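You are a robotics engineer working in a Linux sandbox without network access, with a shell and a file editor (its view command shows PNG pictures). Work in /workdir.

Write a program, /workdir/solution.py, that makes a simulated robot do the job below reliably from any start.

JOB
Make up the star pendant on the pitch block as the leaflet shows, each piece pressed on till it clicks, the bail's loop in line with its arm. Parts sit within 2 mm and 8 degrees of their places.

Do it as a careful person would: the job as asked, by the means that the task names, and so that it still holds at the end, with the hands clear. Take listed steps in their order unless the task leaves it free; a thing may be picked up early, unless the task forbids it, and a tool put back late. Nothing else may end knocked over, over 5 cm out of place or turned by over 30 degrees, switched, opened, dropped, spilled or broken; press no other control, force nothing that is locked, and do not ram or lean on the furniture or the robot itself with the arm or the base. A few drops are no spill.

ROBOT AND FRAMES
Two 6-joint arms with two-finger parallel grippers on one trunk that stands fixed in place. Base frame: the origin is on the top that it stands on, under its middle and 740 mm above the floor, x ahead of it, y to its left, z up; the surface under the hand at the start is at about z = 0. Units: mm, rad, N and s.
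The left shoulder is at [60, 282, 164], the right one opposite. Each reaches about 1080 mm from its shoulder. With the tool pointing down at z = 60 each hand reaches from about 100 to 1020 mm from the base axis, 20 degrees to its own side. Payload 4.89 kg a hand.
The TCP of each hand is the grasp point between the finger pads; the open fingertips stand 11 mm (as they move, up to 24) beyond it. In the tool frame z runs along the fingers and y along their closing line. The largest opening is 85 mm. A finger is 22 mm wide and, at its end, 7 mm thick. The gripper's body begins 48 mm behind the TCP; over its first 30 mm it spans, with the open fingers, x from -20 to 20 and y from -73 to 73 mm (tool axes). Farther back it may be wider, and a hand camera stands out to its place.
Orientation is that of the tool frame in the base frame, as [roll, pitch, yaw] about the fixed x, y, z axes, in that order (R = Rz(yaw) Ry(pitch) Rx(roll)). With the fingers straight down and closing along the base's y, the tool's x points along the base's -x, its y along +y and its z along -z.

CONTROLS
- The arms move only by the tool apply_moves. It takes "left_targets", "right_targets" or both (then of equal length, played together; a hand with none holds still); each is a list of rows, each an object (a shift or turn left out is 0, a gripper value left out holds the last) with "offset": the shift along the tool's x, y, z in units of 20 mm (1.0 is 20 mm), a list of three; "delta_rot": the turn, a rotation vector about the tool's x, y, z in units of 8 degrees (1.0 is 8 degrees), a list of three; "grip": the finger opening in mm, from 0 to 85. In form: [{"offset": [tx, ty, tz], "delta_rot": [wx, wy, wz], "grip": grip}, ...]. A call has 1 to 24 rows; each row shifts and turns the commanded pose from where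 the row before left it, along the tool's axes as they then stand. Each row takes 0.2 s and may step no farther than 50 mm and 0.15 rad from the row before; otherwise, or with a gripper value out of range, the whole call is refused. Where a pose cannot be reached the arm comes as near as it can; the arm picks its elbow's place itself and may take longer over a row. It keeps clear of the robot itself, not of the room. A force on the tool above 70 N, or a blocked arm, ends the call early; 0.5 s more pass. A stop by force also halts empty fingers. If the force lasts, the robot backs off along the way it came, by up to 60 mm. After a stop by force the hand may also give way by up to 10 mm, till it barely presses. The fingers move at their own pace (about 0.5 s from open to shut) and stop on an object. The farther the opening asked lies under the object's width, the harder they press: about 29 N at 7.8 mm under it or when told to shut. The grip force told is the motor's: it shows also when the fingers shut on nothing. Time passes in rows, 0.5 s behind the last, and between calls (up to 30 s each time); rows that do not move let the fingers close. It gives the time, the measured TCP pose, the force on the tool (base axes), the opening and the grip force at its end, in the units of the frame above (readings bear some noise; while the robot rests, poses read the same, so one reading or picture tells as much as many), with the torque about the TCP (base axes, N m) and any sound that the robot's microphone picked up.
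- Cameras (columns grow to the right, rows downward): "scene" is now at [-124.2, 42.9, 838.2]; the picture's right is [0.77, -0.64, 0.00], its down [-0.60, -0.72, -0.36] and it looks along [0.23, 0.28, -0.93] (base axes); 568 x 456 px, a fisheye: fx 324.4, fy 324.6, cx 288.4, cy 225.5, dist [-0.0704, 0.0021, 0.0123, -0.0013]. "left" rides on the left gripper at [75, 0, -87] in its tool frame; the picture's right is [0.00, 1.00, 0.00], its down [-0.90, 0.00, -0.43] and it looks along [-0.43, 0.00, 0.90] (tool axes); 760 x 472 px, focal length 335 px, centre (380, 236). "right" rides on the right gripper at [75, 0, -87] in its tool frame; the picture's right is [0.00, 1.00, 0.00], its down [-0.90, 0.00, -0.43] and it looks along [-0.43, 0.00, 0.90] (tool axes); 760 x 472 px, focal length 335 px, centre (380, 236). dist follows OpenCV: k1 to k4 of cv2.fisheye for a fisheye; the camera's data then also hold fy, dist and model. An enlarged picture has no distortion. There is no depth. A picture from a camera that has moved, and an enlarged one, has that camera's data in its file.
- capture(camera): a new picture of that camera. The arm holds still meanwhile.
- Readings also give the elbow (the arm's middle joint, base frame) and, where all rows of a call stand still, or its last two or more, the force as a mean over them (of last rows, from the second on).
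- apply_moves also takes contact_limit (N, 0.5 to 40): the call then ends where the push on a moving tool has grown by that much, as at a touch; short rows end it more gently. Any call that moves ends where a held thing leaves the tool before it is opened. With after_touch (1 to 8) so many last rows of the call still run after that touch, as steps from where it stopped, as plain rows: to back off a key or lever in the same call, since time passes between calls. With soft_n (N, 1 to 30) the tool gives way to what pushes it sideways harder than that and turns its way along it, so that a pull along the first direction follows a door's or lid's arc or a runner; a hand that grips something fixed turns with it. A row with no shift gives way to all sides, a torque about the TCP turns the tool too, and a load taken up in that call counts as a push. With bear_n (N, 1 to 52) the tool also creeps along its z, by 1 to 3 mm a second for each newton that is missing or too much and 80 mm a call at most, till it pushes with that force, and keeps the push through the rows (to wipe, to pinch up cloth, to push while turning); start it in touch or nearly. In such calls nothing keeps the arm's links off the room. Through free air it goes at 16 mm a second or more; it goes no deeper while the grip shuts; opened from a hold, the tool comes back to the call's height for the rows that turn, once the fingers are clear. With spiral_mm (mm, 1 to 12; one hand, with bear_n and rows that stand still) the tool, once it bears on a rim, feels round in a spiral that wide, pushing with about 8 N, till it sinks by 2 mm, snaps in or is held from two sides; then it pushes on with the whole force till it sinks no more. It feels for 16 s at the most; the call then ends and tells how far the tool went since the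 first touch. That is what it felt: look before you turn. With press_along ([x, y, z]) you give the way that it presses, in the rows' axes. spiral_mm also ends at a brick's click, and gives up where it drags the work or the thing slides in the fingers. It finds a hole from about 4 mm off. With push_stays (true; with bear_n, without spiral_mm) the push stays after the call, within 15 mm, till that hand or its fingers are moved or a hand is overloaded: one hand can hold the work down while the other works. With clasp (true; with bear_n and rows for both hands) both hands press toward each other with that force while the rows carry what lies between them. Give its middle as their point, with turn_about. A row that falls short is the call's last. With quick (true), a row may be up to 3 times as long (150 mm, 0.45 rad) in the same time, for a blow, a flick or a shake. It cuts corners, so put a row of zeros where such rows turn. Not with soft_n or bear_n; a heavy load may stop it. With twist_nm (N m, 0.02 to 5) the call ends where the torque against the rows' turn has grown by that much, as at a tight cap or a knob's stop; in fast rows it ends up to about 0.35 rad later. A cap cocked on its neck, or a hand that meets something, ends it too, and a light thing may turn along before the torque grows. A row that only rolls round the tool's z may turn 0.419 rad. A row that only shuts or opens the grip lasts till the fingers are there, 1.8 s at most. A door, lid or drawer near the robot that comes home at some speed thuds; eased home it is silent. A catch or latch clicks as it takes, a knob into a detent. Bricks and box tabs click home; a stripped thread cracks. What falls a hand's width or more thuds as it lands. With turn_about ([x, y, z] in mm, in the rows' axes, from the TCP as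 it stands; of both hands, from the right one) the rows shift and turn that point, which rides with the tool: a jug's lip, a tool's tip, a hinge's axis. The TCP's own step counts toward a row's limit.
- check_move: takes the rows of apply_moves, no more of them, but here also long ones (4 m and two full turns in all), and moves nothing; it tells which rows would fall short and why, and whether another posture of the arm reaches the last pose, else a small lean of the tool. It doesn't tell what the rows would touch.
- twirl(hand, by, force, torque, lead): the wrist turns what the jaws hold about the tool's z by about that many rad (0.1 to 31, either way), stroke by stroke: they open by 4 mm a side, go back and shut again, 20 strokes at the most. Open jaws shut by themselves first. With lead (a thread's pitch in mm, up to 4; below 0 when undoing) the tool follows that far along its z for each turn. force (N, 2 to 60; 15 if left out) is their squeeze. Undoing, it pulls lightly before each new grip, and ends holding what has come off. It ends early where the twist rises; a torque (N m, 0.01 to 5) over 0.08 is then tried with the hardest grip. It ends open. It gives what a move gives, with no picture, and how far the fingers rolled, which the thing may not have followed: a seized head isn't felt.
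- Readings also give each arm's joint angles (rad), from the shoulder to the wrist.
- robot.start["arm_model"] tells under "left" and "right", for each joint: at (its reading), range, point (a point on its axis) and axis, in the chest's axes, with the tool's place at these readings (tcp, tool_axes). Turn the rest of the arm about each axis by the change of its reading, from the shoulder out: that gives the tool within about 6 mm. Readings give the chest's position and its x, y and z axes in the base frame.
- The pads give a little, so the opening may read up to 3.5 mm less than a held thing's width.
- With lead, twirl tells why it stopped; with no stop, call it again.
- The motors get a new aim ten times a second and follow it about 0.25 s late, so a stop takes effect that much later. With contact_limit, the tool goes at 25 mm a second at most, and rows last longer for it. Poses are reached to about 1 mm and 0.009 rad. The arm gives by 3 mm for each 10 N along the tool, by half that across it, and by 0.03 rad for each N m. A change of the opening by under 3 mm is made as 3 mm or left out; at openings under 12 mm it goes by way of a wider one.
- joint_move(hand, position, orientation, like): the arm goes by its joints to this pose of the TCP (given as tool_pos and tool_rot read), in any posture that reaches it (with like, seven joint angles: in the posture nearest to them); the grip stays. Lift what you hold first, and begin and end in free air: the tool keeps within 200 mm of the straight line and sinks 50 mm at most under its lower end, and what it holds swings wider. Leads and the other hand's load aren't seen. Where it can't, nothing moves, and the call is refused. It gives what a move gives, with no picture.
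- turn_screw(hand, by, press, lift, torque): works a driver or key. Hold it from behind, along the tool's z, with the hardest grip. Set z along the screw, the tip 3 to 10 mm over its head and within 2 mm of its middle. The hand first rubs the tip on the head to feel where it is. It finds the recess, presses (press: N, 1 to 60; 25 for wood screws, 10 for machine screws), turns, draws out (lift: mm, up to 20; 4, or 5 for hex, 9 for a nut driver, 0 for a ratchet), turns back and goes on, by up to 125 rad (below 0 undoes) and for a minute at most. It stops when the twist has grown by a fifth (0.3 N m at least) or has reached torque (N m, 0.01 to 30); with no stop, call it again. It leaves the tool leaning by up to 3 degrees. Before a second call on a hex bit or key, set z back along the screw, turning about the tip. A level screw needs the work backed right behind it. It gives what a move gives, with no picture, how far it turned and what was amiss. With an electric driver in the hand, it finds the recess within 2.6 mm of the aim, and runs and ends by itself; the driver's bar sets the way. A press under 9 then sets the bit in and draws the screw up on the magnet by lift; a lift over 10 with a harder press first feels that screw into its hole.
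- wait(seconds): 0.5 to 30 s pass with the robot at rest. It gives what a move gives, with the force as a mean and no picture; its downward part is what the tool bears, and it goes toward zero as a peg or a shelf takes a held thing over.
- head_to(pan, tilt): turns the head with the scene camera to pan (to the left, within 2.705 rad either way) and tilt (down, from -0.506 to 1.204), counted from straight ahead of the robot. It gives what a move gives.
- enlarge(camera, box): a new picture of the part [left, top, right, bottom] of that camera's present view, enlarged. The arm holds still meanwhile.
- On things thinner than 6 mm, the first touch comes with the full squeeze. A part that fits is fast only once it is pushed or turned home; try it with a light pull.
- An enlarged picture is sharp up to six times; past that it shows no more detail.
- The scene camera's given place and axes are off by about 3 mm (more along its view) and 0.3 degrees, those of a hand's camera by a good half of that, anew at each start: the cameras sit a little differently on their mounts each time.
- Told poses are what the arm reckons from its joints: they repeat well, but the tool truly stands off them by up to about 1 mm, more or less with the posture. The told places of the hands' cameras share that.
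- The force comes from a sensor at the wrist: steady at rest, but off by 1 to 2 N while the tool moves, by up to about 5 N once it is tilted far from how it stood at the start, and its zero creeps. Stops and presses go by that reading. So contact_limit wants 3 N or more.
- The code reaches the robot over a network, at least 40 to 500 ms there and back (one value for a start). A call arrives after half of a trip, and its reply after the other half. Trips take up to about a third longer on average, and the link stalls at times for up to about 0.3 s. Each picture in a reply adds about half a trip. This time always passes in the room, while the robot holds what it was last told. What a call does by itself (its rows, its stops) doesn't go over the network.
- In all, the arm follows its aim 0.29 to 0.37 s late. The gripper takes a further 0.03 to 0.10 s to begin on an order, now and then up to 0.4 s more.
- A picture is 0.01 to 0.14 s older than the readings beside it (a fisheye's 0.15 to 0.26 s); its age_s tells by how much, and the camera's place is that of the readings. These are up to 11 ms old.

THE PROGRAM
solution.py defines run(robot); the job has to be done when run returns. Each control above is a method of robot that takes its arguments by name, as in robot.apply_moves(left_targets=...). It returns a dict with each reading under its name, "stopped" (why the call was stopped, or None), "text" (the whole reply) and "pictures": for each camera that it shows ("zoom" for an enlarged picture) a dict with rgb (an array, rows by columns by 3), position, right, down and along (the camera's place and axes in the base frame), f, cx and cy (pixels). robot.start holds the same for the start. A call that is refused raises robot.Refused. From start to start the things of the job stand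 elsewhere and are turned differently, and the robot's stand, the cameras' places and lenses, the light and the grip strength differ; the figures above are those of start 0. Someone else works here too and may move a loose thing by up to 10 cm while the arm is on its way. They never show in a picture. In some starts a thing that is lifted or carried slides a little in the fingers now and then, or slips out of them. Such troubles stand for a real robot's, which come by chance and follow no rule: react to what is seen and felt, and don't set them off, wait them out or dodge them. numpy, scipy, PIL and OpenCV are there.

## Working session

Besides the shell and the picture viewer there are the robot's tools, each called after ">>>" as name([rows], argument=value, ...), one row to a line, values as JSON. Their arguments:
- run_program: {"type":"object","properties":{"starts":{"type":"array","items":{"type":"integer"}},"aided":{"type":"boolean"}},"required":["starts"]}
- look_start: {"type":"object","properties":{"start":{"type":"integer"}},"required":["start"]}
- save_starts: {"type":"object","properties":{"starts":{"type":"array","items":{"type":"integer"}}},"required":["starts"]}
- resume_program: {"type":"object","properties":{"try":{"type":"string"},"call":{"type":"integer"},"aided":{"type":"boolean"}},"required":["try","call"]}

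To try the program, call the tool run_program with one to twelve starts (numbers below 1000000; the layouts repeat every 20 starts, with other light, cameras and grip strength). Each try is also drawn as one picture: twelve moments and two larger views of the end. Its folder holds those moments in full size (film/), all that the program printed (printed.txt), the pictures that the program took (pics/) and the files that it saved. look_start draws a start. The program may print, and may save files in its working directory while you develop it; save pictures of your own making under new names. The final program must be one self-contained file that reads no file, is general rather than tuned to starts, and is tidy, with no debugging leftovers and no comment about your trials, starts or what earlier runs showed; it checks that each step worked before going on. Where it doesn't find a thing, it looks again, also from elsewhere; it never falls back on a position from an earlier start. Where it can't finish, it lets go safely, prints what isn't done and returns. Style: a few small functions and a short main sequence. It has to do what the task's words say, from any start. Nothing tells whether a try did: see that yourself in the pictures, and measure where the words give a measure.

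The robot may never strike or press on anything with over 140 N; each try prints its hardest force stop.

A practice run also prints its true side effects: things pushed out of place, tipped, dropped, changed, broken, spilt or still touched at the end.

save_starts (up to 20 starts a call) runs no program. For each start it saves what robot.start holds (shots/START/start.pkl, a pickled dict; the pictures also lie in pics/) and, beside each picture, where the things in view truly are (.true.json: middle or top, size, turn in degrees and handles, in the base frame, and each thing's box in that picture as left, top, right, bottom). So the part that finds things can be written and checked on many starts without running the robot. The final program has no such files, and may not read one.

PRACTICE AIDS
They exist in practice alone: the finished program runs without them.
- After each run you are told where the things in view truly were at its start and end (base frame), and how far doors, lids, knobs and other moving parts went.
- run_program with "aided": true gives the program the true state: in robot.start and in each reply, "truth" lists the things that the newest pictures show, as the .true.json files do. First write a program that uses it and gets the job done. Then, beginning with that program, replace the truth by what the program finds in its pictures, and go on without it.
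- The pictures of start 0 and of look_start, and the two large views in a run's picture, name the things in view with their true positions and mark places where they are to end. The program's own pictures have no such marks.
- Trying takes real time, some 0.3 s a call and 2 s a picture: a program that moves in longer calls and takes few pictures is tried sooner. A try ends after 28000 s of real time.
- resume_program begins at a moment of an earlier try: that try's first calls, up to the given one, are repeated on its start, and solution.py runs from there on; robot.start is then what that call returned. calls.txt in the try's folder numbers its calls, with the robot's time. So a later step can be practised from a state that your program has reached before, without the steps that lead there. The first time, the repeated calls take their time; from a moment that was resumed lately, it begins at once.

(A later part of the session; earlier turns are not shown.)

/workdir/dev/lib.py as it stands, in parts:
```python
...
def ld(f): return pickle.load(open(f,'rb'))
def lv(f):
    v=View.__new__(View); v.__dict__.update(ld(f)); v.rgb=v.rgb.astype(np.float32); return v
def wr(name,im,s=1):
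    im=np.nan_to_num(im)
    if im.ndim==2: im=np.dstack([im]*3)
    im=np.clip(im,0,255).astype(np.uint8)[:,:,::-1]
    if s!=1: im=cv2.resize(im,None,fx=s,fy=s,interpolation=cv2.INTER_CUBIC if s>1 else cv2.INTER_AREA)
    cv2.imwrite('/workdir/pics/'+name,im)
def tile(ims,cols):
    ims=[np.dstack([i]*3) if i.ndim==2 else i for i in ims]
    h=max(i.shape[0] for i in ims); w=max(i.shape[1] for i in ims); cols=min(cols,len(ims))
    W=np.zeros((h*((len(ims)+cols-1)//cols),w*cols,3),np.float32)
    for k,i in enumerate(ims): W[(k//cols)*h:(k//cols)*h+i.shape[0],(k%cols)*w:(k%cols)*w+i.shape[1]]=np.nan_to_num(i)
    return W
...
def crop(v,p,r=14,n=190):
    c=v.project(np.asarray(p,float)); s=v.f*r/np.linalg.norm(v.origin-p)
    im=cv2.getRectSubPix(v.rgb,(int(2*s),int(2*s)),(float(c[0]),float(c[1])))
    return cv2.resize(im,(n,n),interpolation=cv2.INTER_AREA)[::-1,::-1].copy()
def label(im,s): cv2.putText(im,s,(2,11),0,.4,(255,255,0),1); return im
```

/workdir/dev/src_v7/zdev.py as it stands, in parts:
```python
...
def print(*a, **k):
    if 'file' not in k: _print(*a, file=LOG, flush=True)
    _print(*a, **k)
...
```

```bash
cd /workdir/dev; cat lib.py; cat src/zdev.py; ls ../runs/044_start463/s0*.pk | tr '\n' ' '; ./lg2.sh 044_start463 | sed -n 30,46p
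```

```text
import glob, pickle, sys
src=''.join(open(f).read() for f in sorted(glob.glob('/workdir/dev/src/[a-y]_*.py')))
exec(compile(src,'src','exec'))
np.set_printoptions(precision=2, suppress=True, linewidth=200)
def ld(f): return pickle.load(open(f,'rb'))
def lv(f):
    v=View.__new__(View); v.__dict__.update(ld(f)); v.rgb=v.rgb.astype(np.float32); return v
def wr(name,im,s=1):
    im=np.nan_to_num(im)
    if im.ndim==2: im=np.dstack([im]*3)
    im=np.clip(im,0,255).astype(np.uint8)[:,:,::-1]
    if s!=1: im=cv2.resize(im,None,fx=s,fy=s,interpolation=cv2.INTER_CUBIC if s>1 else cv2.INTER_AREA)
    cv2.imwrite('/workdir/pics/'+name,im)
def tile(ims,cols):
    ims=[np.dstack([i]*3) if i.ndim==2 else i for i in ims]
    h=max(i.shape[0] for i in ims); w=max(i.shape[1] for i in ims); cols=min(cols,len(ims))
    W=np.zeros((h*((len(ims)+cols-1)//cols),w*cols,3),np.float32)
    for k,i in enumerate(ims): W[(k//cols)*h:(k//cols)*h+i.shape[0],(k%cols)*w:(k%cols)*w+i.shape[1]]=np.nan_to_num(i)
    return W
def rundir(k): return glob.glob(f'/workdir/runs/00[456]_start{k}')[0]
def alltruth(k):
    out=[]
    for f in ('topz','top','midz','mid'):
        for t in ld(f'{rundir(k)}/{f}.pkl')['truth']:
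            if not any(o['name']==t['name'] and np.linalg.norm(np.subtract(o['centre'],t['centre']))<3 for o in out): out.append(t)
    return out
class H0: mount=np.zeros(6)
def oldview(k,name):
    d=ld(f'{rundir(k)}/{name}.pkl'); return View(list(d['pictures'].values())[0],np.zeros(6))
KIND={'amethyst':'amethyst','garnet setting':'garnet','turquoise setting':'turquoise','moonstone setting':'moonstone','drilled silver ball':'ball','bail':'bail'}
def cases(ks=(1,3,7,12,13,16,18,9)):
    for k in ks:
        I=ld(f'/workdir/runs/014_start{k}/info.pk')
        for i,(t,y) in enumerate(I['info']):
            yield k,i,t,[lv(f'/workdir/runs/014_start{k}/p{i}_{j}.pk') for j in range(len(y))]

import os
def ids(pattern):
    for f in sorted(glob.glob(f'/workdir/runs/{pattern}/id*.pk')):
        d=ld(f); d['dir']=os.path.dirname(f); d['name']=d['dir'].split('/')[-1].replace('_start','_')+':'+f[-7:-3]
        t=d['truth']; d['kind']=KIND.get(t['name']) if t else None
        yield d
def vws(d): return [lv(f"{d['dir']}/v{n:04d}.pk") for n in d['views']]
def crop(v,p,r=14,n=190):
    c=v.project(np.asarray(p,float)); s=v.f*r/np.linalg.norm(v.origin-p)
    im=cv2.getRectSubPix(v.rgb,(int(2*s),int(2*s)),(float(c[0]),float(c[1])))
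    return cv2.resize(im,(n,n),interpolation=cv2.INTER_AREA)[::-1,::-1].copy()
def label(im,s): cv2.putText(im,s,(2,11),0,.4,(255,255,0),1); return im


import pickle, time, functools, traceback
np.set_printoptions(precision=2, suppress=True, linewidth=200)
G = dict(n=0, truth=[], t=0, bench=None, k=0)
LOG = open('log.txt', 'a')
def log(*a): print(*a, file=LOG, flush=True)
_print = print
def print(*a, **k):
    if 'file' not in k: _print(*a, file=LOG, flush=True)
    _print(*a, **k)
def save(name, obj): pickle.dump(obj, open(name + '.pk', 'wb'))
def dump(name, view): save(name, dict(view.__dict__, rgb=view.rgb.astype(np.uint8)))
def plain(o):
    if isinstance(o, tuple): return tuple(plain(x) for x in o)
    if isinstance(o, list): return [plain(x) for x in o]
    return o
def snap(name):
    b = G['bench']
    save(name, dict(block=b.block, star=b.star, tray=b.tray, leaflet=b.leaflet, fitted=b.fitted, spots=plain(b.spots), examined=plain(b.examined), mL=b.left.mount, mR=b.right.mount, yL=b.left.yaw, yR=b.right.yaw))
class Spy:
    def __init__(self, robot): self.r = robot; self.start = robot.start; self.Refused = robot.Refused
    def __getattr__(self, name):
        def call(**k):
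            r = getattr(self.r, name)(**k); G['n'] += 1; G['t'] = r.get('time_s', G['t'])
            if r.get('truth'): G['truth'] = r['truth']
            if G['t'] > G.get('cap', 2500): raise RuntimeError('time cap')
            if name == 'check_move' and 'fall short' in r['text']: log(f"    #{G['n']} check: {r['text'][:150]}")
            if name == 'wait': log(f"    #{G['n']} mean {r['right_mean force']}")
            if name == 'apply_moves':
                side = 'left' if 'left_targets' in k else 'right'
                more = r['text'].split('head pan, tilt')[1].split('\n', 1)[1:]
                more = ' | '.join(l for l in ''.join(more).split('\n') if l.strip() and not l.startswith(('truth', 'stopped')))
                opts = {a: b for a, b in k.items() if 'targets' not in a}
                g = k[side + '_targets'][0].get('grip')
                if opts or r['stopped'] or more or g is not None:
                    log(f"    #{G['n']} {side[0]} {opts or ''} {'' if g is None else f'grip {g:.0f}'} pos {r[side + '_tool_pos']} F {r[side + '_ft_force']} w {r[side + '_width']} {str(r['stopped'] or '').split(';')[0].replace('stopped in row ', '').replace('the force on the tool changed by as much as was asked', 'TOUCH').replace(' (right hand)', '').replace(' (left hand)', '')[:120]} {more[:300]}")
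            return r
        return call
def short(o):
    if isinstance(o, (float, np.floating)): return f'{o:.2f}'
    if isinstance(o, (tuple, list)): return '(' + ', '.join(short(x) for x in o[:8]) + ')'
    if isinstance(o, (Bench, View)): return '_'
    if isinstance(o, Hand): return o.side
    if isinstance(o, np.ndarray) and o.size > 8: return '..'
    return str(o) if not callable(o) else ''
def traced(name, args=True, result=True):
    f = globals()[name]
    def g(*a, **k):
        if args: log(f"#{G['n']} t{G['t']:.0f} {name}", *[short(x) for x in a if not isinstance(x, Bench)])
        r = f(*a, **k)
        if result: log(f"  {name} ->", short(r))
        return r
    globals()[name] = g
for name in ('pry', 'pick', 'set_down', 'stand_up', 'carry_aside', 'nudge', 'hand_over', 'press_top', 'press_on', 'search_block', 'lay_star', 'roll_upright', 'lift_star', 'measure_star', 'search_star'): traced(name, result=False)
for name in ('tray_follows', 'search_outline', 'fit_outline', 'fit_piece', 'hover', 'choose'): traced(name, args=False)
_look = Hand.look
def look(self, point, zoom):
    v = _look(self, point, zoom); v.n = G['n']; dump(f"v{G['n']:04d}", v); log(f"  look v{G['n']:04d} x{zoom:.1f}"); return v
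Hand.look = look
_identify = identify
def identify(views, colour, point):
    p = _identify(views, colour, point)
    near = [t for t in G['truth'] if t['size'][0] < 30 and apart(t['centre'], point) < 12]
    t = min(near, key=lambda t: apart(t['centre'], point)) if near else None
    save(f"id{G['n']:04d}", dict(views=[v.n for v in views], colour=colour, point=point, truth=t, piece=plain(p)))
    log(f"#{G['n']} identify {colour} {point} -> {short(p)}  TRUTH", t and (t['name'], t['centre'], t['yaw'], t['tilt']))
    return p
_scan = scan
def scan(bench, shift, *a):
    r = _scan(bench, shift, *a); snap(f"s{G['n']:04d}"); save(f"t{G['n']:04d}", G['truth'])
    log(f"#{G['n']} scan {shift}", ' '.join(f"{s.colour[:3]}{s.strength:.2f}@{s.point[0]:.0f},{s.point[1]:.0f}" for s in bench.spots))
    return r
_calibrate = calibrate
def calibrate(bench, hand):
    _calibrate(bench, hand); log('MOUNT', hand.side, hand.mount, bench.block)
_fit_in = fit_in
def fit_in(bench, kind, *place):
    snap(f"f{G['n']:04d}"); log(f"=== #{G['n']} t{G['t']:.0f} {kind} {place}"); _fit_in(bench, kind, *place)
_Bench = Bench.__init__
def binit(self, robot): _Bench(self, robot); G['bench'] = self
Bench.__init__ = binit
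def restore(bench, d):
    bench.block, bench.star, bench.tray, bench.leaflet = (np.array(d[k]) for k in ('block', 'star', 'tray', 'leaflet'))
    bench.fitted = list(d['fitted']); bench.left.mount, bench.right.mount = np.array(d['mL']), np.array(d['mR']); bench.left.yaw, bench.right.yaw = d['yL'], d['yR']
_run = run
def run(robot):
    t0 = time.time()
    try: main(Spy(robot))
    except Exception: print(traceback.format_exc()[-500:])
    print(f"calls {G['n']} sim {G['t']:.0f}s real {time.time() - t0:.0f}s")
main = _run
../runs/044_start463/s0091.pk ../runs/044_start463/s0240.pk ../runs/044_start463/s0278.pk ../runs/044_start463/s0316.pk ../runs/044_start463/s0359.pk ../runs/044_start463/s0400.pk ../runs/044_start463/s0403.pk ../runs/044_start463/s0406.pk ../runs/044_start463/s0409.pk ../runs/044_start463/s0412.pk ../runs/044_start463/s0415.pk ../runs/044_start463/s0418.pk ../runs/044_start463/s0421.pk ../runs/044_start463/s0424.pk ../runs/044_start463/s0427.pk ../runs/044_start463/s0430.pk ../runs/044_start463/s0433.pk ../runs/044_start463/s0436.pk ../runs/044_start463/s0439.pk ../runs/044_start463/s0442.pk ../runs/044_start463/s0445.pk ../runs/044_start463/s0448.pk ../runs/044_start463/s0451.pk ../runs/044_start463/s0454.pk ../runs/044_start463/s0457.pk ../runs/044_start463/s0460.pk ../runs/044_start463/s0463.pk ../runs/044_start463/s0518.pk ../runs/044_start463/s0521.pk ../runs/044_start463/s0525.pk ../runs/044_start463/s0528.pk ../runs/044_start463/s0531.pk ../runs/044_start463/s0534.pk ../runs/044_start463/s0537.pk ../runs/044_start463/s0540.pk  choose -> ([314. -60. 4.], 82.50, 0, [ 0. 0. 22.1], 12.00)
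#161 t247 pick (garnet, [314. -60. 0.], 0, 0) ([314. -60. 4.], 82.50, 0, [ 0. 0. 22.1], 12.00)
 #166 r {'cl': 3.5} pos [314.3, -59.8, 26.1] F [0.6, -0.6, 0.2] w 22.0 
 #167 r {'cl': 3.5} pos [314.2, -59.9, 25.0] F [0.3, -0.3, 0.2] w 22.0 
 #175 r {'cl': 3.5} pos [299.9, -217.9, 32.0] F [0.5, -0.5, -0.2] w 12.0 
 choose -> ([ 380. -276. 4.], -37.50, 0, [ 8. 0. 22.1], 12.00)
#181 t277 pick (turquoise, [ 380. -276. 0.], 0, 0) ([ 380. -276. 4.], -37.50, 0, [ 8. 0. 22.1], 12.00)
 #186 r {'cl': 3.5} pos [386.4, -280.9, 26.1] F [0.1, -0.1, -0.1] w 21.6 
 #193 r {'cl': 3.5} pos [360.5, -60.8, 43.6] F [0.4, -0.2, -0.1] w 12.0 
 choose -> ([ 395. -222. 4.], 7.50, 0, [ 0. 0. 22.1], 12.00)
#201 t305 pick (turquoise, [ 395. -222. 0.], 0, 0) ([ 395. -222. 4.], 7.50, 0, [ 0. 0. 22.1], 12.00)
 #206 r {'cl': 3.5} pos [394.9, -222.2, 26.1] F [0.3, -0.1, 0.0] w 22.0 
 #207 r {'cl': 3.5} pos [395.0, -222.3, 26.2] F [0.6, -0.2, -0.3] w 22.0 
 #208 r {'cl': 3.5} pos [395.0, -222.2, 26.1] F [0.5, -0.5, -0.1] w 22.0 
 #215 r {'cl': 3.5} pos [303.8, -56.9, 43.8] F [0.5, -0.3, 0.2] w 12.0 
 choose -> ([387. -73.99 4. ], 15.00, 0, [ 8. 0. 22.09], 9.64)
#221 t332 pick (ball, [387. -74. 0.], 0, 0) ([387. -73.99 4. ], 15.00, 0, [ 8. 0. 22.09], 9.64)
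```

```bash
cd /workdir/dev; cat > /tmp/a.py <<'E'
from lib import *
ims=[]
for n in (400,406,415,418,424,433,454,460):
    v=lv(f'/workdir/runs/044_start463/v{n:04d}.pk')
    ims.append(label(crop(v,np.array([304.,-74,6]),24,330),str(n)))
wr('w.png',tile(ims,4))
print([t for t in ld('/workdir/runs/044_start463/t0406.pk') if 'turq' in t['name']])
E
PYTHONPATH=. python /tmp/a.py
```

```text
Traceback (most recent call last):
  File "/tmp/a.py", line 1, in <module>
    from lib import *
  File "/workdir/dev/lib.py", line 3, in <module>
    exec(compile(src,'src','exec'))
    ~~~~^^^^^^^^^^^^^^^^^^^^^^^^^^^
  File "src", line 9, in <module>
ModuleNotFoundError: No module named 'cv2'
```

View /workdir/pics/w.png

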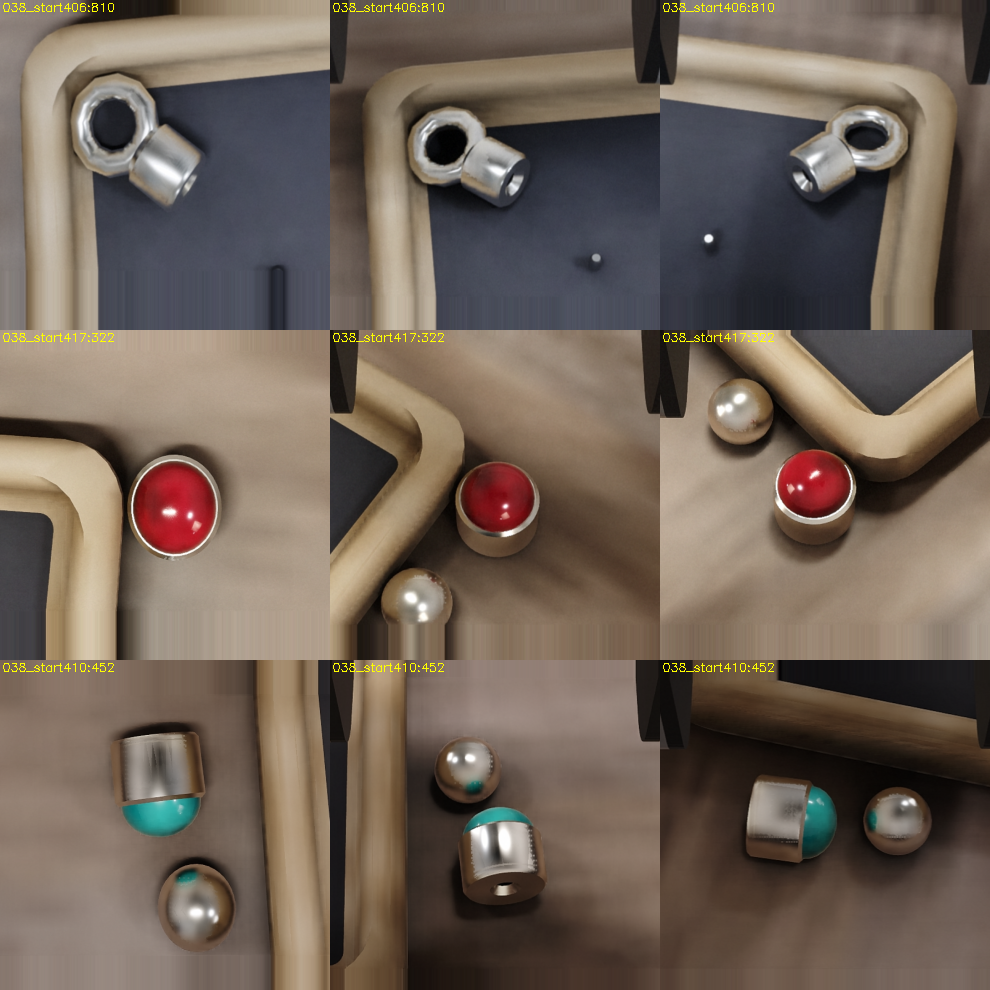

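```bash
cd /workdir/dev; cp /tmp/a.py q1.py; python q1.py
```

```text
[{'name': 'turquoise setting', 'centre': [304.0, -74.0, 6.0], 'size': [12.0, 12.0, 12.0], 'yaw': 19.0, 'tilt': 159, 'foot_top_z': [-2.0, 14.0]}, {'name': 'turquoise setting', 'centre': [298.0, 12.0, 30.0], 'size': [12.0, 12.0, 12.0], 'yaw': 107.0, 'tilt': 0, 'foot_top_z': [24.0, 36.0]}]
```

View /workdir/pics/w.png

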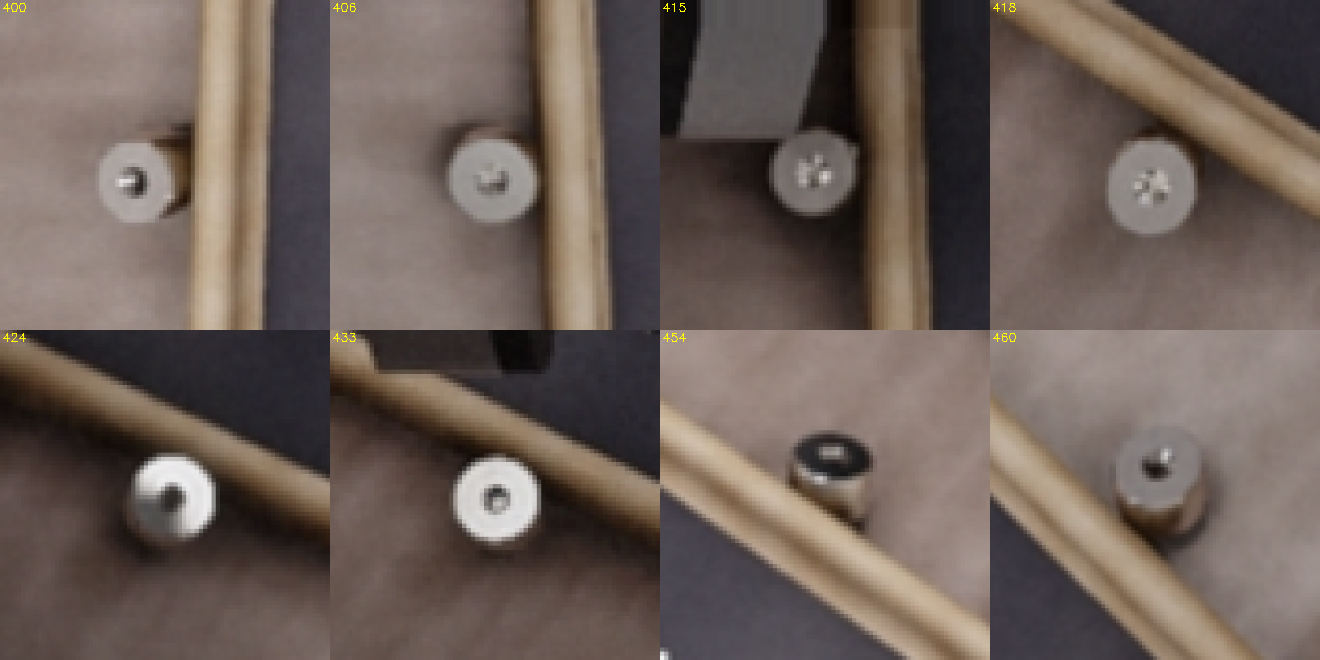

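```bash
cd /workdir/dev; cat src/g_grasps.py src/h_steps.py
```

```text
# Choosing a grasp

WIDTHS = {"amethyst": 20.6, "garnet": 12.0, "turquoise": 12.0, "moonstone": 9.85, "ball": 9.9, "bail": 8.2}
TIP_HEIGHTS = {"amethyst": [7.7], "ball": [1.6], "bail": [9.7]}
LOOP_THICKNESS, STEEPEST_TILT = 4.0, 68.0
ASIDE_YAW = -65.0  # a hand that leans this way keeps its wrist from the wall behind the table


def all_round(bench):
    """Yaws in small steps, among them those along the tray's walls."""
    return bench.tray[3] + np.arange(0, 360, 7.5)


def setting_grasps(bench, piece):
    """Grasps, with their costs, in which a standing piece can go on the star; `at` is the piece's base."""
    bail = piece.kind == "bail"
    width = LOOP_THICKNESS if bail else WIDTHS[piece.kind]
    return [(Grasp(piece.base, yaw, 0, pad_point(x, -height, width), width), abs(x - 2) / 10 + height / 5)
            for yaw in ((piece.heading + 90, piece.heading - 90) if bail else all_round(bench))
            for x in (0, 2, 4, 6, 7, 8) for height in TIP_HEIGHTS.get(piece.kind, (2, 4.8))]


def righting_grasps(bench, piece):
    """Grasps in which tilting the hand turns a fallen piece toward upright."""
    width, yaws = WIDTHS[piece.kind], [piece.heading + 180]
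    if piece.kind == "bail":
        level, x, depth, tilt = 3.5, 8.5, 3.0, -11
    elif piece.tip > 150:
        level, x, depth, tilt, yaws = 6.3, -3.3, 3.0, -22, all_round(bench)
    else:
        level, x, depth, tilt = 4.0, -9.7, min(width / 2 - 1.6, 5), 0
    point = piece.base + level * lean(piece.heading, piece.tip)[:, 2]
    return [(Grasp(point, yaw, tilt, pad_point(x, depth, width), width), abs(wrap(yaw - piece.heading - 180)) / 200) for yaw in yaws]


def carrying_grasps(bench, piece):
    """Any grasps that are good enough to carry a piece to a roomier place; a leaning hand reaches nearer to its arm's foot."""
    points, axis, options = cloud(piece), lean(piece.heading, piece.tip)[:, 2], []
    body, floor, top = piece.base + 4 * axis, points[:, 2].min(), points[:, 2].max()
    heights = (1.6, 4.8, 7.6) if top - floor > 11.5 and piece.kind != "bail" else (1.6,)
    heights = heights if piece.tip or piece.kind == "amethyst" else heights[:2]
    for yaw in all_round(bench):
        seen, endwise = (points - body) @ attitude(yaw), abs(attitude(yaw)[:, 1] @ axis)
        if piece.kind == "bail" and endwise > 0.72:
            continue
        by_the_edge = [-10.5, 10.5] * int(piece.kind != "ball" and abs(attitude(yaw)[:, 0] @ axis) > 0.95)
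        for x, tilt in [(x, 0) for x in [-8, -6, -3, 0, 3, 6, 8] + by_the_edge] + [(-7.5, 10), (-7.5, 20)]:
            across = seen[abs(seen[:, 0] + x) < 11, 1]
            point, width = body + attitude(yaw)[:, 1] * (across.max() + across.min()) / 2, np.ptp(across)
            for height in heights:
                at = pad_point(x, point[2] - floor - height - tilt / 60, width)
                options.append((Grasp(point, yaw, tilt, at, width), (width + height + tilt) / 5 + (x / 12) ** 2 + endwise))
    return options


def room(obstacles, grasp, spare=4):
    """The gap that a grasp leaves when the fingers are opened by `spare` more than the piece needs."""
    return gripper_gap(obstacles, tool_pose(*grasp[:4]), grasp.width, max(grasp.width + spare, 12))


def within_reach(bench, grasp):
    """Whether the hand can come to stand above a grasp and go down to it."""
    descent = [Aim(grasp.point + UP * height, *grasp[1:4]) for height in range(45, -1, -9)]
    route = bench.route(bench.right, descent[0])
    return route and bench.right.reaches(*route, *descent[1:])


def choose(bench, piece, options):
    """The best of these grasps that has room, is within reach and has not been tried twice already, if any."""
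    hand, obstacles = bench.right, bench.obstacles(cloud(piece))
    obstacles = obstacles[apart(obstacles, piece.base) < np.where(obstacles[:, 2] < 45, 40, 200)]
    ranked, too_far = [], set()
    for grasp, cost in options:
        grasp = grasp._replace(yaw=hand.wound(grasp.yaw, grasp.point))
        swing, gap = abs(grasp.yaw - hand.bearing(grasp.point)), room(obstacles, grasp)
        tries = sum(apart(old.point, grasp.point) < 3 and abs(wrap(2 * (old.yaw - grasp.yaw))) < 36 for old in bench.tried)
        if swing < 168 and gap > 0.8 and tries < 2:
            ranked.append((cost - min(gap, 3) + swing / 500 + 1.5 * tries, grasp))
    for _, grasp in sorted(ranked, key=lambda option: option[0]):
        if (key := (grasp.yaw // 30, grasp.tilt)) not in too_far and within_reach(bench, grasp):
            return grasp
        too_far.add(key)


def free_place(bench, hand, yaw, tilt):
    """A point of the bare table with room round it for the hand and for later grasps."""
    home = np.array([380, -310, 0] if hand is bench.right else [180, 0, 0])
    points = [home + [x, y, 0.0] for x in range(-40, 21, 20) for y in range(-80, 61, 20)]
    obstacles = bench.obstacles(home[None] + [0, 0, 999])

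    def worth(point):
        gap = gripper_gap(obstacles, tool_pose(point, yaw, tilt, pad_point(-11, 0, 20)), 0, 35)
        return min(apart(obstacles, point).min(), gap + 30, 50) - apart(point, home) / 10 - 99 * bench.floor(point)[2]

    return max(points, key=worth)


# Handling the pieces

def tray_follows(bench):
    """Raise the hand a little and see whether the tray comes along."""
    hand = bench.right
    tray, before = fit_outline([hand.look_down(1)], FELT, bench.tray, darkness, reaches=(4.0, 1.5, 1.0))
    hand.rise(10)
    return fit_outline([hand.look_down(1)], FELT, tray, darkness, reaches=[1.0])[1] < 0.7 * before


def pry(bench, grasp):
    """Lever the held piece off a pin of the tray, with the fingers' heel on the felt."""
    hand, side = bench.right, 1 if grasp.at[0] >= 0 else -1
    heel = pad_point(-11 * side, 0, grasp.width)
    hand.lower(grasp.point, grasp.at)
    hand.move([*hand.where(heel)[:2], FELT_Z - 1], tilt=28 * side, at=heel, step=0.6, contact_limit=25)
    hand.move(grasp.point + UP * 6, tilt=grasp.tilt, at=grasp.at, step=3)
    if hand.holds() and tray_follows(bench):
        hand.let_go()


def pick(bench, piece, grasp):
    """Take a piece and lift it; returns the grasp as it turned out."""
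    hand, obstacles = bench.right, bench.obstacles(cloud(piece))
    spare = next((spare for spare in (10, 7) if room(obstacles, grasp, spare) > 2), 4)
    hand.grip(max(grasp.width + spare, 12))
    bench.travel(hand, Aim(grasp.point + UP * 45, grasp.yaw, grasp.tilt, grasp.at))
    hand.move(grasp.point + UP * 22, at=grasp.at)
    bench.disturb(middle(piece), 5)
    bench.tried.append(grasp)
    for _ in range(3):
        above = hand.lower(grasp.point - UP * 0.2, grasp.at)
        if not 0.2 < above < 2.2:
            break
    if above > 1.5:
        hand.rise(45)
        raise Setback(f"the fingers met something above the {piece.kind}")
    hand.grip(0)
    at = hand.rot.T @ (grasp.point - hand.pos) * [1, 0, 1]
    if apart(bench.pins(), middle(piece)).min() < 7 and tray_follows(bench):
        pry(bench, bench.tried.pop())
        raise Setback(f"the {piece.kind} stuck to a pin of the tray")
    hand.rise(45)
    if not hand.holds():
        raise Setback(f"the fingers did not get the {piece.kind}")
    return grasp._replace(at=at)


def set_down(bench, hand, at, height, yaw=ASIDE_YAW, tilt=0.0):
    """Put what the hand holds on a free place; `at` will be at most about `height` above the table."""
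    point = free_place(bench, hand, yaw, tilt)
    bench.disturb(point)
    bench.travel(hand, Aim(point + UP * (height + 50), yaw, max(hand.tilt, 0), at))
    hand.move(point + UP * (height + 25), tilt=tilt, at=at)
    hand.move(point + UP * (height + 6), at=at, step=10)
    hand.lower(point - UP * 3, at, 0.6)
    hand.grip(hand.width + 12)
    hand.rise(40)
    hand.move(point + UP * 80, tilt=0, at=at)


def free_hands(bench):
    """Put down what a hand still holds after a setback, and get the left one out of the way."""
    for hand in (bench.left, bench.right):
        if hand.pos[2] < 70:
            hand.rise(30)
        if hand.holds():
            set_down(bench, hand, pad_point(0, 0, hand.width), 10)
        if hand is bench.left:
            bench.park(hand)


def height_of(piece, grasp, tilt):
    """How high the grasp's point is when the piece touches the table with the hand at this tilt."""
    return -((cloud(piece) - grasp.point) @ attitude(grasp.yaw, grasp.tilt) @ attitude(0, tilt).T)[:, 2].min()


def stand_up(bench, piece, grasp):
    """Tilt the held piece toward upright and let it tip onto its base."""
    set_down(bench, bench.right, grasp.at, height_of(piece, grasp, STEEPEST_TILT), tilt=STEEPEST_TILT)


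def carry_aside(bench, piece, grasp):
    """Lay the held piece on a free place, pointing the way that suits its next grasp."""
    yaw = wrap(grasp.yaw - 150 - piece.heading) if 0 < piece.tip < 150 else ASIDE_YAW
    set_down(bench, bench.right, grasp.at, height_of(piece, grasp, grasp.tilt), np.clip(yaw, -140, 140), grasp.tilt)


def nudge(bench, piece):
    """Move a piece that no grasp reaches toward more room, with the shut fingertips.

    They push it from behind if it stands out above what is round it, and else draw it along by its top."""
    hand, points = bench.right, cloud(piece)
    obstacles, top = bench.obstacles(points), points[points[:, 2].argmax()]
    low = obstacles[(obstacles[:, 2] > points[:, 2].min() + 3) & (obstacles[:, 2] < 45)]

    def worth(heading):
        stops = {far: top + turn("z", heading)[:, 0] * far for far in (4, 12, 20)}
        return min(25, *(apart(low, stop).min() - far / 4 for far, stop in stops.items())) - apart(stops[4], bench.tray) / 10

    heading = max(all_round(bench), key=worth)
    way, yaw = turn("z", heading)[:, 0], hand.bearing(top) + (heading - hand.bearing(top)) % 180 - 90
    behind, at = top - way * (((top - points) @ way).max() + 9), pad_point(0, 0, 0)
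    starts = [start for start in behind - UP * np.arange(7, 1.4, -0.5)[:, None]
              if all(gripper_gap(obstacles, tool_pose(start + way * far, yaw, 0, at), 0, 0) > 0.9 for far in (0, 11, 22))]
    if starts:
        start, preload = starts[0], 0
    else:
        start, preload = top - UP * 3.5, 1.2
        yaw, at = max(((yaw, pad_point(x, 0, 0)) for yaw in hand.bearing(top) + np.arange(-150, 151, 15) for x in (-6, 0, 6)),
                      key=lambda pose: min(gripper_gap(obstacles, tool_pose(top, pose[0], 0, pose[1]), 0, 0), 2)
                      + (attitude(pose[0]) @ pose[1]) @ way / 6)
    hand.grip(0)
    bench.travel(hand, Aim(start + UP * 40, yaw, 0, at))
    hand.move(start + UP * 8, at=at, step=12, contact_limit=4)
    hand.lower(start, at, 0.4)
    hand.follow([Aim(hand.pos - UP * preload + way * far, yaw) for far in (0, 22)], 2, contact_limit=14)
    hand.rise(45)


def roll_upright(bench, ball):
    """Roll a tipped ball onto its flat under a shut fingertip; returns whether there was room for that and for a grasp after it."""
    hand, obstacles, at = bench.right, bench.obstacles(cloud(ball)), pad_point(0, 0, 0, 3.5)
    top, way = middle(ball) + UP * 2 * BALL_RADIUS, turn("z", ball.heading)[:, 0] * BALL_RADIUS * -np.radians(ball.tip - 8)
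    tops = top + way * np.linspace(0, 1, 5)[:, None]
    cramped = all(room(obstacles, grasp) < 2 for grasp, _ in setting_grasps(bench, Piece("ball", middle(ball) + way, 0, 0)))
    if cramped or apart(obstacles[obstacles[:, 2] > top[2] - 9.5, None], tops[1:]).min() < 6:
        return False
    for yaw in sorted(hand.wound(ball.heading + np.array([0, 180]), top), key=lambda yaw: abs(yaw - hand.bearing(top))):
        if min(gripper_gap(obstacles, tool_pose(2 * point - top - way / 2, yaw, 0, at), 0, 0) for point in tops) > 1.5:
            hand.grip(0)
            bench.travel(hand, Aim(top - way / 2 + UP * 25, yaw, 0, at))
            bench.disturb(tops[-1])
            hand.lower(top - way / 2 + UP * 4, at, 4)
            if abs(hand.lower(top - way / 2 - UP * 3, at, 0.5) - 3) < 2.5:
                hand.play([{}] * 2 + [{"offset": list(hand.rot.T @ way / 180)}] * 18 + [{}], bear_n=4)
            hand.rise(40)
            return True
    return False


def hand_over(bench, grasp):
    """Turn the bail upright in the air and take its loop in the left hand; returns where its base is in that hand."""
    left, right = bench.left, bench.right
    base, at = np.array([250.0, -170, 140]), pad_point(2, -10.5, LOOP_THICKNESS)
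    socket = grasp.at - [3.5, 0, 0]
    bench.travel(right, Aim(base, -60, 0, socket))
    bench.travel(right, Aim(base, -60, 90, socket))
    left.grip(16)
    bench.travel(left, Aim(right.where(socket) + UP * 120, 30, 0, at))
    left.move(right.where(socket) + UP * 20, at=at, step=20)
    if left.lower(right.where(socket), at) < 2 and right.holds():
        left.grip(0)
    if not left.holds() or left.width > 7:
        left.grip(16)
        left.rise(60)
        raise Setback("the left hand did not get the bail's loop")
    right.grip(20)
    left.rise(40)
    right.move(right.pos - 70 * right.rot[:, 2])
    bench.park(right)
    return at


def hover(bench, hand, place, at):
    """Come to stand above a place of the star and measure the star from there; returns the place and the yaw for it."""
    for _ in range(5):
        outward = np.degrees(np.arctan2(place[1], place[0])) + bench.star[3] if any(place) else 0
        point = bench.seat(*place)
        bench.travel(hand, Aim(point + UP * 26, hand.wound(outward, point), 0, at))
        star, share = fit_outline([hand.look_down(1.6)], STAR, bench.star)
        if share < 0.36:
            search_block(bench, hand)
            bench.star = np.r_[bench.block[:2], STAR_Z, bench.block[3]]
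            continue
        swing = star[3] - bench.star[3]
        bench.star, bench.block = star, np.r_[star[:2], PITCH_Z, star[3]]
        if apart(bench.seat(*place), point) < 3:
            return bench.seat(*place), hand.yaw + swing
    raise Setback("the star could not be measured")


def press_top(bench, hand, kind, place):
    """Press on a piece that stands in its place with a shut fingertip."""
    at = pad_point(0 if kind == "amethyst" else 6, -SHAPES[kind][:, 2].max(), 0, 3.5)
    hand.grip(0)
    point, yaw = hover(bench, hand, place, at)
    hand.move(point + UP * 10, yaw, at=at, step=8)
    idle = hand.force
    if 0 < hand.lower(point - UP * 3, at, 0.7) < 6.5:
        hand.press((10, 20, 30, 38, 45, 45), idle)
    hand.rise(30)


def press_on(bench, hand, kind, place, at):
    """Put the held piece in its place and press till it clicks; `at` is its base."""
    point, yaw = hover(bench, hand, place, at)
    if not hand.holds():
        raise Setback(f"the {kind} slipped out of the fingers")
    hand.clicked = False
    bench.disturb(point)
    hand.lower(point + UP * 9, at, 4, yaw)
    idle, landing = hand.force, hand.lower(point, at, 0.7)
    if landing < 8:
        hand.press((8,), idle)
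        if hand.where(at)[2] - point[2] > 2.5:
            hand.play([{}] * 4, bear_n=10, spiral_mm=3)
    if hand.where(at)[2] - point[2] < 2.5 and apart(hand.where(at), point) < 3:
        hand.press((8, 16, 24, 32, 32), idle)
    elif not hand.clicked:
        raise Setback(f"the {kind} did not go into its place")
    hand.grip(max(hand.width + 6, 12))
    hand.rise(30)
    if not hand.clicked:
        press_top(bench, hand, kind, place)
    if not hand.clicked:
        raise Setback(f"the {kind} did not click")
    bench.handled_at = None


def make_room(bench, piece):
    """Carry a piece to a free place or, where no grasp reaches it, draw it out."""
    if grasp := choose(bench, piece, carrying_grasps(bench, piece)):
        carry_aside(bench, piece, pick(bench, piece, grasp))
    else:
        nudge(bench, piece)


def advance(bench, kind, place):
    """Do the next thing that a piece of this kind needs; returns whether it now sits in its place."""
    piece = find(bench, kind)
    if kind == "ball" and piece.tip:
        if not roll_upright(bench, piece):
            make_room(bench, piece)
    elif not (grasp := choose(bench, piece, (righting_grasps if piece.tip else setting_grasps)(bench, piece))):
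        make_room(bench, piece)
    elif not piece.tip:
        press_on(bench, bench.right, kind, place, pick(bench, piece, grasp).at)
        return True
    elif kind == "bail":
        press_on(bench, bench.left, kind, place, hand_over(bench, pick(bench, piece, grasp)))
        return True
    else:
        stand_up(bench, piece, pick(bench, piece, grasp))
    return False


def fit_in(bench, kind, *place):
    bench.tried = []
    for _ in range(20):
        try:
            free_hands(bench)
            if advance(bench, kind, place):
                return bench.fitted.append((kind, *place))
        except Setback as setback:
            print("Trying again:", setback)
    raise Failure(f"the {kind} could not be fitted")
```

```bash
cd /workdir/dev; cat src/a_head.py src/b_hand.py src/i_star.py src/j_main.py
```

```text
"""Make up the star pendant on the pitch block.

Lengths are in mm and angles in degrees. A pose is (x, y, z, yaw) in the base frame. The star's own
frame has its origin in the bezel and its y toward the bail. A piece's origin is the middle of its base.
"""
import re
from collections import namedtuple

import cv2
import numpy as np
from scipy import ndimage, optimize
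from scipy.spatial.transform import Rotation

LEAFLET_STEPS = [("amethyst", 0, 0), ("garnet", 0, 25), ("garnet", 0, -25), ("turquoise", 25, 0), ("turquoise", -25, 0),
                 ("moonstone", 0, -41), ("ball", 0, 41), ("ball", 41, 0), ("ball", -41, 0), ("ball", 0, -56),
                 ("bail", 0, 55.5)]
FELT_Z, STAR_ON_TRAY_Z, PITCH_Z, STAR_Z = 6.0, 14.3, 23.7, 24.2
UP = np.array([0.0, 0.0, 1.0])
CAMERA_AT = np.array([75.0, 0.0, -87.0])
CAMERA_AXES = Rotation.from_euler("zy", [90, -25.5], degrees=True).as_matrix()

Aim = namedtuple("Aim", "point yaw tilt at", defaults=(0.0, 0.0, np.zeros(3)))
Spot = namedtuple("Spot", "colour point strength")
Piece = namedtuple("Piece", "kind base heading tip")
Grasp = namedtuple("Grasp", "point yaw tilt at width")


class Setback(Exception):
    """A step went wrong and may be tried again; the message says how."""


class Failure(Exception):
    """The job cannot go on."""


def turn(axis, degrees):
    return Rotation.from_euler(axis, degrees, degrees=True).as_matrix()


def unit(v):
    return v / np.linalg.norm(v, axis=-1, keepdims=True)


def wrap(angle):
    return (angle + 180) % 360 - 180


def apart(a, b):
    """The level distance between points."""
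    return np.linalg.norm(np.asarray(a)[..., :2] - np.asarray(b)[..., :2], axis=-1)


def axes_of(pose):
    """The pose of a thing that does not lie level has two more numbers: its rotation vector about x and y."""
    return Rotation.from_rotvec(np.r_[pose, 0, 0, 0][4:7], degrees=True).as_matrix() @ turn("z", pose[3])


def placed(pose, points):
    """Points of a thing with this pose, in the base frame."""
    return np.asarray(points, float) @ axes_of(pose).T + pose[:3]


def lean(heading, tip):
    """Axes of a piece that is tipped by `tip` toward `heading`."""
    return turn("z", heading) @ turn("y", tip)


def attitude(yaw, tilt=0.0):
    """Tool axes: fingers down, then leant so that the camera rises, then turned about the vertical."""
    return lean(yaw, tilt) * [-1, 1, -1]


def tool_pose(point, yaw, tilt, at):
    """The TCP's position and axes when the tool's point `at` is at `point`."""
    return point - attitude(yaw, tilt) @ at, attitude(yaw, tilt)


def pad_point(x, depth, width, y=0.0):
    """The tool point that lies `depth` behind the fingertips at this opening."""
    return np.array([x, y, np.sqrt(57.5 ** 2 - (width / 2 - 5.7) ** 2) - 33.0 - depth])


def sight_point(distance, aside):
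    """The tool point at this distance from the camera, `aside` degrees from the tool's z toward the fingers."""
    return CAMERA_AT + turn("y", -aside) @ UP * distance


# Hands and their cameras

class View:
    """A picture of a hand camera. Its pose is taken from the tool's, so that eye and fingers err alike."""

    def __init__(self, picture, hand):
        self.rgb = picture["rgb"].astype(np.float32)
        self.f, self.centre = picture["f"], np.array([picture["cx"], picture["cy"]]) - 0.5
        self.told_axes, self.told_origin = hand.rot @ CAMERA_AXES, hand.where(CAMERA_AT)
        self.correct(hand.mount)

    def correct(self, mount):
        self.origin = self.told_origin + self.told_axes @ mount[:3]
        self.axes = self.told_axes @ Rotation.from_rotvec(mount[3:], degrees=True).as_matrix()

    def project(self, points):
        q = (points - self.origin) @ self.axes
        return self.centre + self.f * q[..., :2] / q[..., 2:]

    def lift(self, pixels, z):
        """The points at height z that these pixels show."""
        rays = (pixels - self.centre) / self.f @ self.axes[:, :2].T + self.axes[:, 2]
        return self.origin + rays * ((z - self.origin[2]) / rays[..., 2])[..., None]

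    def sample(self, image, points):
        pixels = self.project(points).astype(np.float32)
        return cv2.remap(image, pixels, None, cv2.INTER_LINEAR, borderValue=(np.nan,) * 3)

    def plan(self, z, reach, step):
        """A level grid round the picture's middle (x grows with the column, y with the row) and its colours."""
        steps = np.arange(-reach, reach, step)
        grid = self.lift(np.array([380, 236]), z) + np.dstack([*np.meshgrid(steps, steps), np.zeros((len(steps),) * 2)])
        return grid, self.sample(self.rgb, grid)


class Hand:
    """One arm. Moves name a point `at` of the tool and the place where it is to go."""

    def __init__(self, robot, side):
        self.robot, self.side = robot, side
        self.foot = np.array(robot.start["arm_model"][side]["point"][0][:2])
        self.mount, self.lag, self.clicked, self.yaw = np.zeros(6), np.zeros(3), False, 0.0
        self.read(robot.start)
        self.asked = self.yaw, self.tilt

    def read(self, reply):
        self.pos = np.array(reply[self.side + "_tool_pos"], float)
        self.rot = Rotation.from_euler("xyz", reply[self.side + "_tool_rot"]).as_matrix()
        self.yaw += wrap(np.degrees(np.arctan2(-self.rot[0, 1], self.rot[1, 1])) - self.yaw)
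        self.tilt = np.degrees(np.arctan2(self.rot[2, 0], -self.rot[2, 2]))
        self.width, self.squeeze = reply[self.side + "_width"], reply[self.side + "_gripper_force"]
        self.force = np.array(reply[self.side + "_ft_force"], float)
        self.clicked |= bool(re.search("heard:.*(snap|click)", reply["text"]))

    def where(self, at):
        return self.pos + self.rot @ at

    def bearing(self, point):
        """The yaw that is the middle of the wrist's range at this point."""
        x, y = point[:2] - self.foot
        return np.degrees(np.arctan2(y, x) + np.sign(self.foot[1]) * np.arcsin(133 / max(np.hypot(x, y), 133)))

    def wound(self, yaw, point):
        """The same yaw, counted within the wrist's range."""
        return self.bearing(point) + wrap(yaw - self.bearing(point))

    def path(self, aims, step=40.0, turn_step=7.0):
        """Poses of the TCP, as (position, axes), on straight legs through these aims."""
        poses, yaw, tilt = [(self.pos, self.rot)], self.yaw, self.tilt
        for aim in aims:
            pos, rot = poses[-1]
            slant = Rotation.from_matrix(attitude(yaw, tilt).T @ rot).as_rotvec()
            start, end = np.r_[pos + rot @ aim.at, yaw, tilt, slant], np.r_[aim.point, aim.yaw, aim.tilt, 0, 0, 0]
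            swing = np.linalg.norm((end - start)[3:5]) + np.degrees(np.linalg.norm(slant))
            way = np.linalg.norm((end - start)[:3]) + np.radians(swing) * np.linalg.norm(aim.at)
            for station in np.linspace(start, end, int(max(way / step, swing / turn_step)) + 2)[1:]:
                rot = attitude(*station[3:5]) @ Rotation.from_rotvec(station[5:]).as_matrix()
                poses.append((station[:3] - rot @ aim.at, rot))
            yaw, tilt = aim.yaw, aim.tilt
        return poses[1:]

    def rows(self, poses):
        """Rows count from the commanded pose, which leads the measured one by `lag`."""
        return [{"offset": list(rot.T @ (new_pos - pos) / 20),
                 "delta_rot": list(Rotation.from_matrix(rot.T @ new_rot).as_rotvec(degrees=True) / 8)}
                for (pos, rot), (new_pos, new_rot) in zip([(self.pos + self.lag, self.rot)] + poses, poses)]

    def reaches(self, *aims):
        rows = self.rows(self.path(aims, 150, 40))[:24]
        return "fall short" not in self.robot.check_move(**{self.side + "_targets": rows})["text"]

    def play(self, rows, **options):
        """Run rows; returns why they were stopped, if they were."""
        for first in range(0, len(rows), 24):
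            reply = self.robot.apply_moves(**{self.side + "_targets": rows[first:first + 24]}, **options)
            self.read(reply)
            if reply["stopped"]:
                return reply["stopped"]

    def follow(self, aims, step=40.0, **options):
        poses = self.path(aims, step)
        stopped = self.play(self.rows(poses) + [{}], **options)
        short = poses[-1][0] - self.pos
        self.asked, self.lag = aims[-1][1:3], 0.7 * short * (not stopped and np.linalg.norm(short) < 2)
        return stopped

    def move(self, point, yaw=None, tilt=None, at=np.zeros(3), step=40.0, **options):
        """A yaw or tilt that is left out stays as it was last asked."""
        yaw, tilt = (old if new is None else new for old, new in zip(self.asked, (yaw, tilt)))
        return self.follow([Aim(np.asarray(point, float), yaw, tilt, at)], step, **options)

    def lower(self, point, at, step=2.0, yaw=None):
        """Go down gently till something is touched; returns how far above the point that was."""
        self.move(point, yaw, at=at, step=step, contact_limit=3.5)
        return self.where(at)[2] - point[2]

    def press(self, forces, idle):
        """Bear down in steps till a click is heard, and yield to what pushes sideways; `idle` is the force in free air."""
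        for force in forces:
            if not self.clicked:
                give = np.clip((self.force - idle) / 5, -1.2, 1.2) * [1, 1, 0]
                self.play([{"offset": list(self.rot.T @ give / 20)}] + [{}] * 4, bear_n=force)
        self.play([{}] * 4, bear_n=max(idle[2], 0) + 3)

    def rise(self, by):
        self.move(self.pos + UP * by, self.yaw, self.tilt, step=12)

    def grip(self, width):
        self.play([{"grip": float(width)}, {}])

    def holds(self):
        return self.width > 1.5 and self.squeeze > 5

    def let_go(self):
        """Lower what the hand holds onto whatever is below it, open and rise."""
        if self.holds():
            self.lower(self.pos * [1, 1, 0], np.zeros(3), 4)
            self.grip(min(self.width + 10, 85))
        self.rise(60)

    def look(self, point, zoom):
        """An enlarged picture centred on `point`, as far as the camera's field allows."""
        q = (point - self.where(CAMERA_AT)) @ self.rot @ CAMERA_AXES
        size = np.array([760, 472])
        half = size / 2 / zoom
        centre = np.clip(size / 2 + 335 * q[:2] / q[2], half, size - half)
        box = [int(round(v)) for v in (*(centre - half), *(centre + half))]
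        return View(self.robot.enlarge(camera=self.side, box=box)["pictures"]["zoom"], self)

    def look_down(self, zoom):
        return self.look(self.where(CAMERA_AT) - UP * 100, zoom)


# The star

def search_star(bench):
    """Look from high above for a star that was moved or has slipped; the empty recess has the same shape."""
    centre = (bench.star[:3] + bench.block[:3]) / 2
    for shift, least in ((0, 10), (-100, 10), (80, 10), (0, 0)):
        view = bench.view(bench.right, centre + [shift, 0, 0], 400, 10, 1, 0, 10)
        bench.star, score = search_outline(view, STAR, STAR_ON_TRAY_Z, range(-180, 180, 3), around=bench.block, least=least)
        if score > 0.6 and local(bench.leaflet, bench.star)[0] < 0:
            return


def measure_star(bench):
    """Measure the star, however it lies; returns whether that is on the recess's floor."""
    hand, point = bench.right, bench.star[:3]
    views = [bench.view(hand, point, 200, 10, 1.7, 0, 10), bench.view(hand, point, 180, 20, 1.5, 120)]
    star, share = fit_either_way(views, STAR, bench.star, reaches=(6.0, 4.0, 3.0, 1.5, 0.6), loose=True)
    if share < (0.68 if apart(star, bench.block) < 3 else 0.45):
        raise Setback("the star is not where it was")
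    bench.star = star
    block, share = fit_outline(views, RECESS_ENDS, bench.block, depth=1.5, reaches=(2.5, 1.2, 0.6))
    return share > 0.45 and apart(star, block) < 0.8 and abs(wrap(star[3] - block[3])) < 0.9 and star[2] < STAR_Z + 0.6


def lift_star(bench):
    """Take the star by its bezel; returns where its origin is in the hand and its yaw from the hand's."""
    hand, point, normal, at = bench.right, bench.star[:3], axes_of(bench.star)[:, 2], pad_point(0, -1.3, 25)
    heading, tip = np.degrees([np.arctan2(normal[1], normal[0]), np.arccos(normal[2])])
    level = [((bench.star[3] + 45) % 90 + more, 0) for more in (90, 0, -90)]
    leaning = [(hand.wound(heading, point), tip), (hand.wound(heading + 180, point), -tip)]
    over_block, swing = bench.block[:3] + UP * 35, bench.block[3] - bench.star[3]
    hand.grip(32)
    bench.travel(hand, *(Aim(point + normal * 25, yaw, tilt, at) for yaw, tilt in leaning * int(tip > 4) + level
                         if bench.route(hand, Aim(over_block, hand.wound(yaw + swing, over_block), 0, at))))
    if hand.lower(point, at) < 4.5:
        hand.grip(15)
    if not hand.holds() or abs(hand.width - 24) > 3.5:
        hand.grip(36)
        hand.rise(40)
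        raise Setback("the fingers did not get the star's bezel")
    star, _ = fit_outline([hand.look(point, 1.5)], STAR, bench.star, reaches=(2.5, 1.2, 0.6))
    at = hand.rot.T @ (star[:3] - hand.pos)
    hand.rise(50)
    return at, star[3] - hand.yaw


def lay_star(bench, at, twist):
    """Measure the recess from above it and lay the held star in."""
    hand = bench.right
    for _ in range(4):
        point = bench.block[:3]
        bench.travel(hand, Aim(point + UP * 35, hand.wound(bench.block[3] - twist, point), 0, at))
        block, share = fit_outline([hand.look_down(1.5)], RECESS, bench.block, depth=1.5)
        if share < 0.28:
            search_block(bench, hand)
            continue
        bench.block = block
        if apart(block, point) < 3:
            break
    bench.star = np.r_[bench.block[:2], STAR_Z, bench.block[3]]
    bench.travel(hand, Aim(bench.star[:3] + UP * 20, hand.wound(bench.block[3] - twist, point), 0, at))
    hand.lower(bench.star[:3] + UP * 6, at, 5)
    hand.lower(bench.star[:3] - UP * 2, at, 0.7)
    hand.play([{}] * 4, bear_n=15, spiral_mm=2)
    hand.grip(33)
    hand.rise(40)


def seat_star(bench):
    """See to it that the star lies in the recess."""
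    lost = False
    for _ in range(8):
        try:
            if lost:
                bench.right.let_go()
                search_block(bench, bench.right)
                search_star(bench)
            lost = False
            if measure_star(bench):
                bench.star = np.r_[bench.star[:2], STAR_Z, bench.star[3]]
                return
            lay_star(bench, *lift_star(bench))
        except Setback as setback:
            print("Trying again:", setback)
            lost = True
    raise Failure("the star could not be seated in the recess")


def run(robot):
    bench = Bench(robot)
    try:
        survey(bench)
        bench.park(bench.right)
        calibrate(bench, bench.left)
        bench.park(bench.left)
        calibrate(bench, bench.right)
        seat_star(bench)
        for step in LEAFLET_STEPS:
            fit_in(bench, *step)
        bench.park(bench.left)
        seat_star(bench)
        bench.park(bench.right)
        print("The pendant is made up.")
    except (Failure, Setback, robot.Refused) as trouble:
        print("Stopped:", trouble)
        print("Not fitted:", ", ".join(kind for kind, *_ in LEAFLET_STEPS[len(bench.fitted):]) or "nothing")
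        for hand in (bench.left, bench.right):
            hand.let_go()
```

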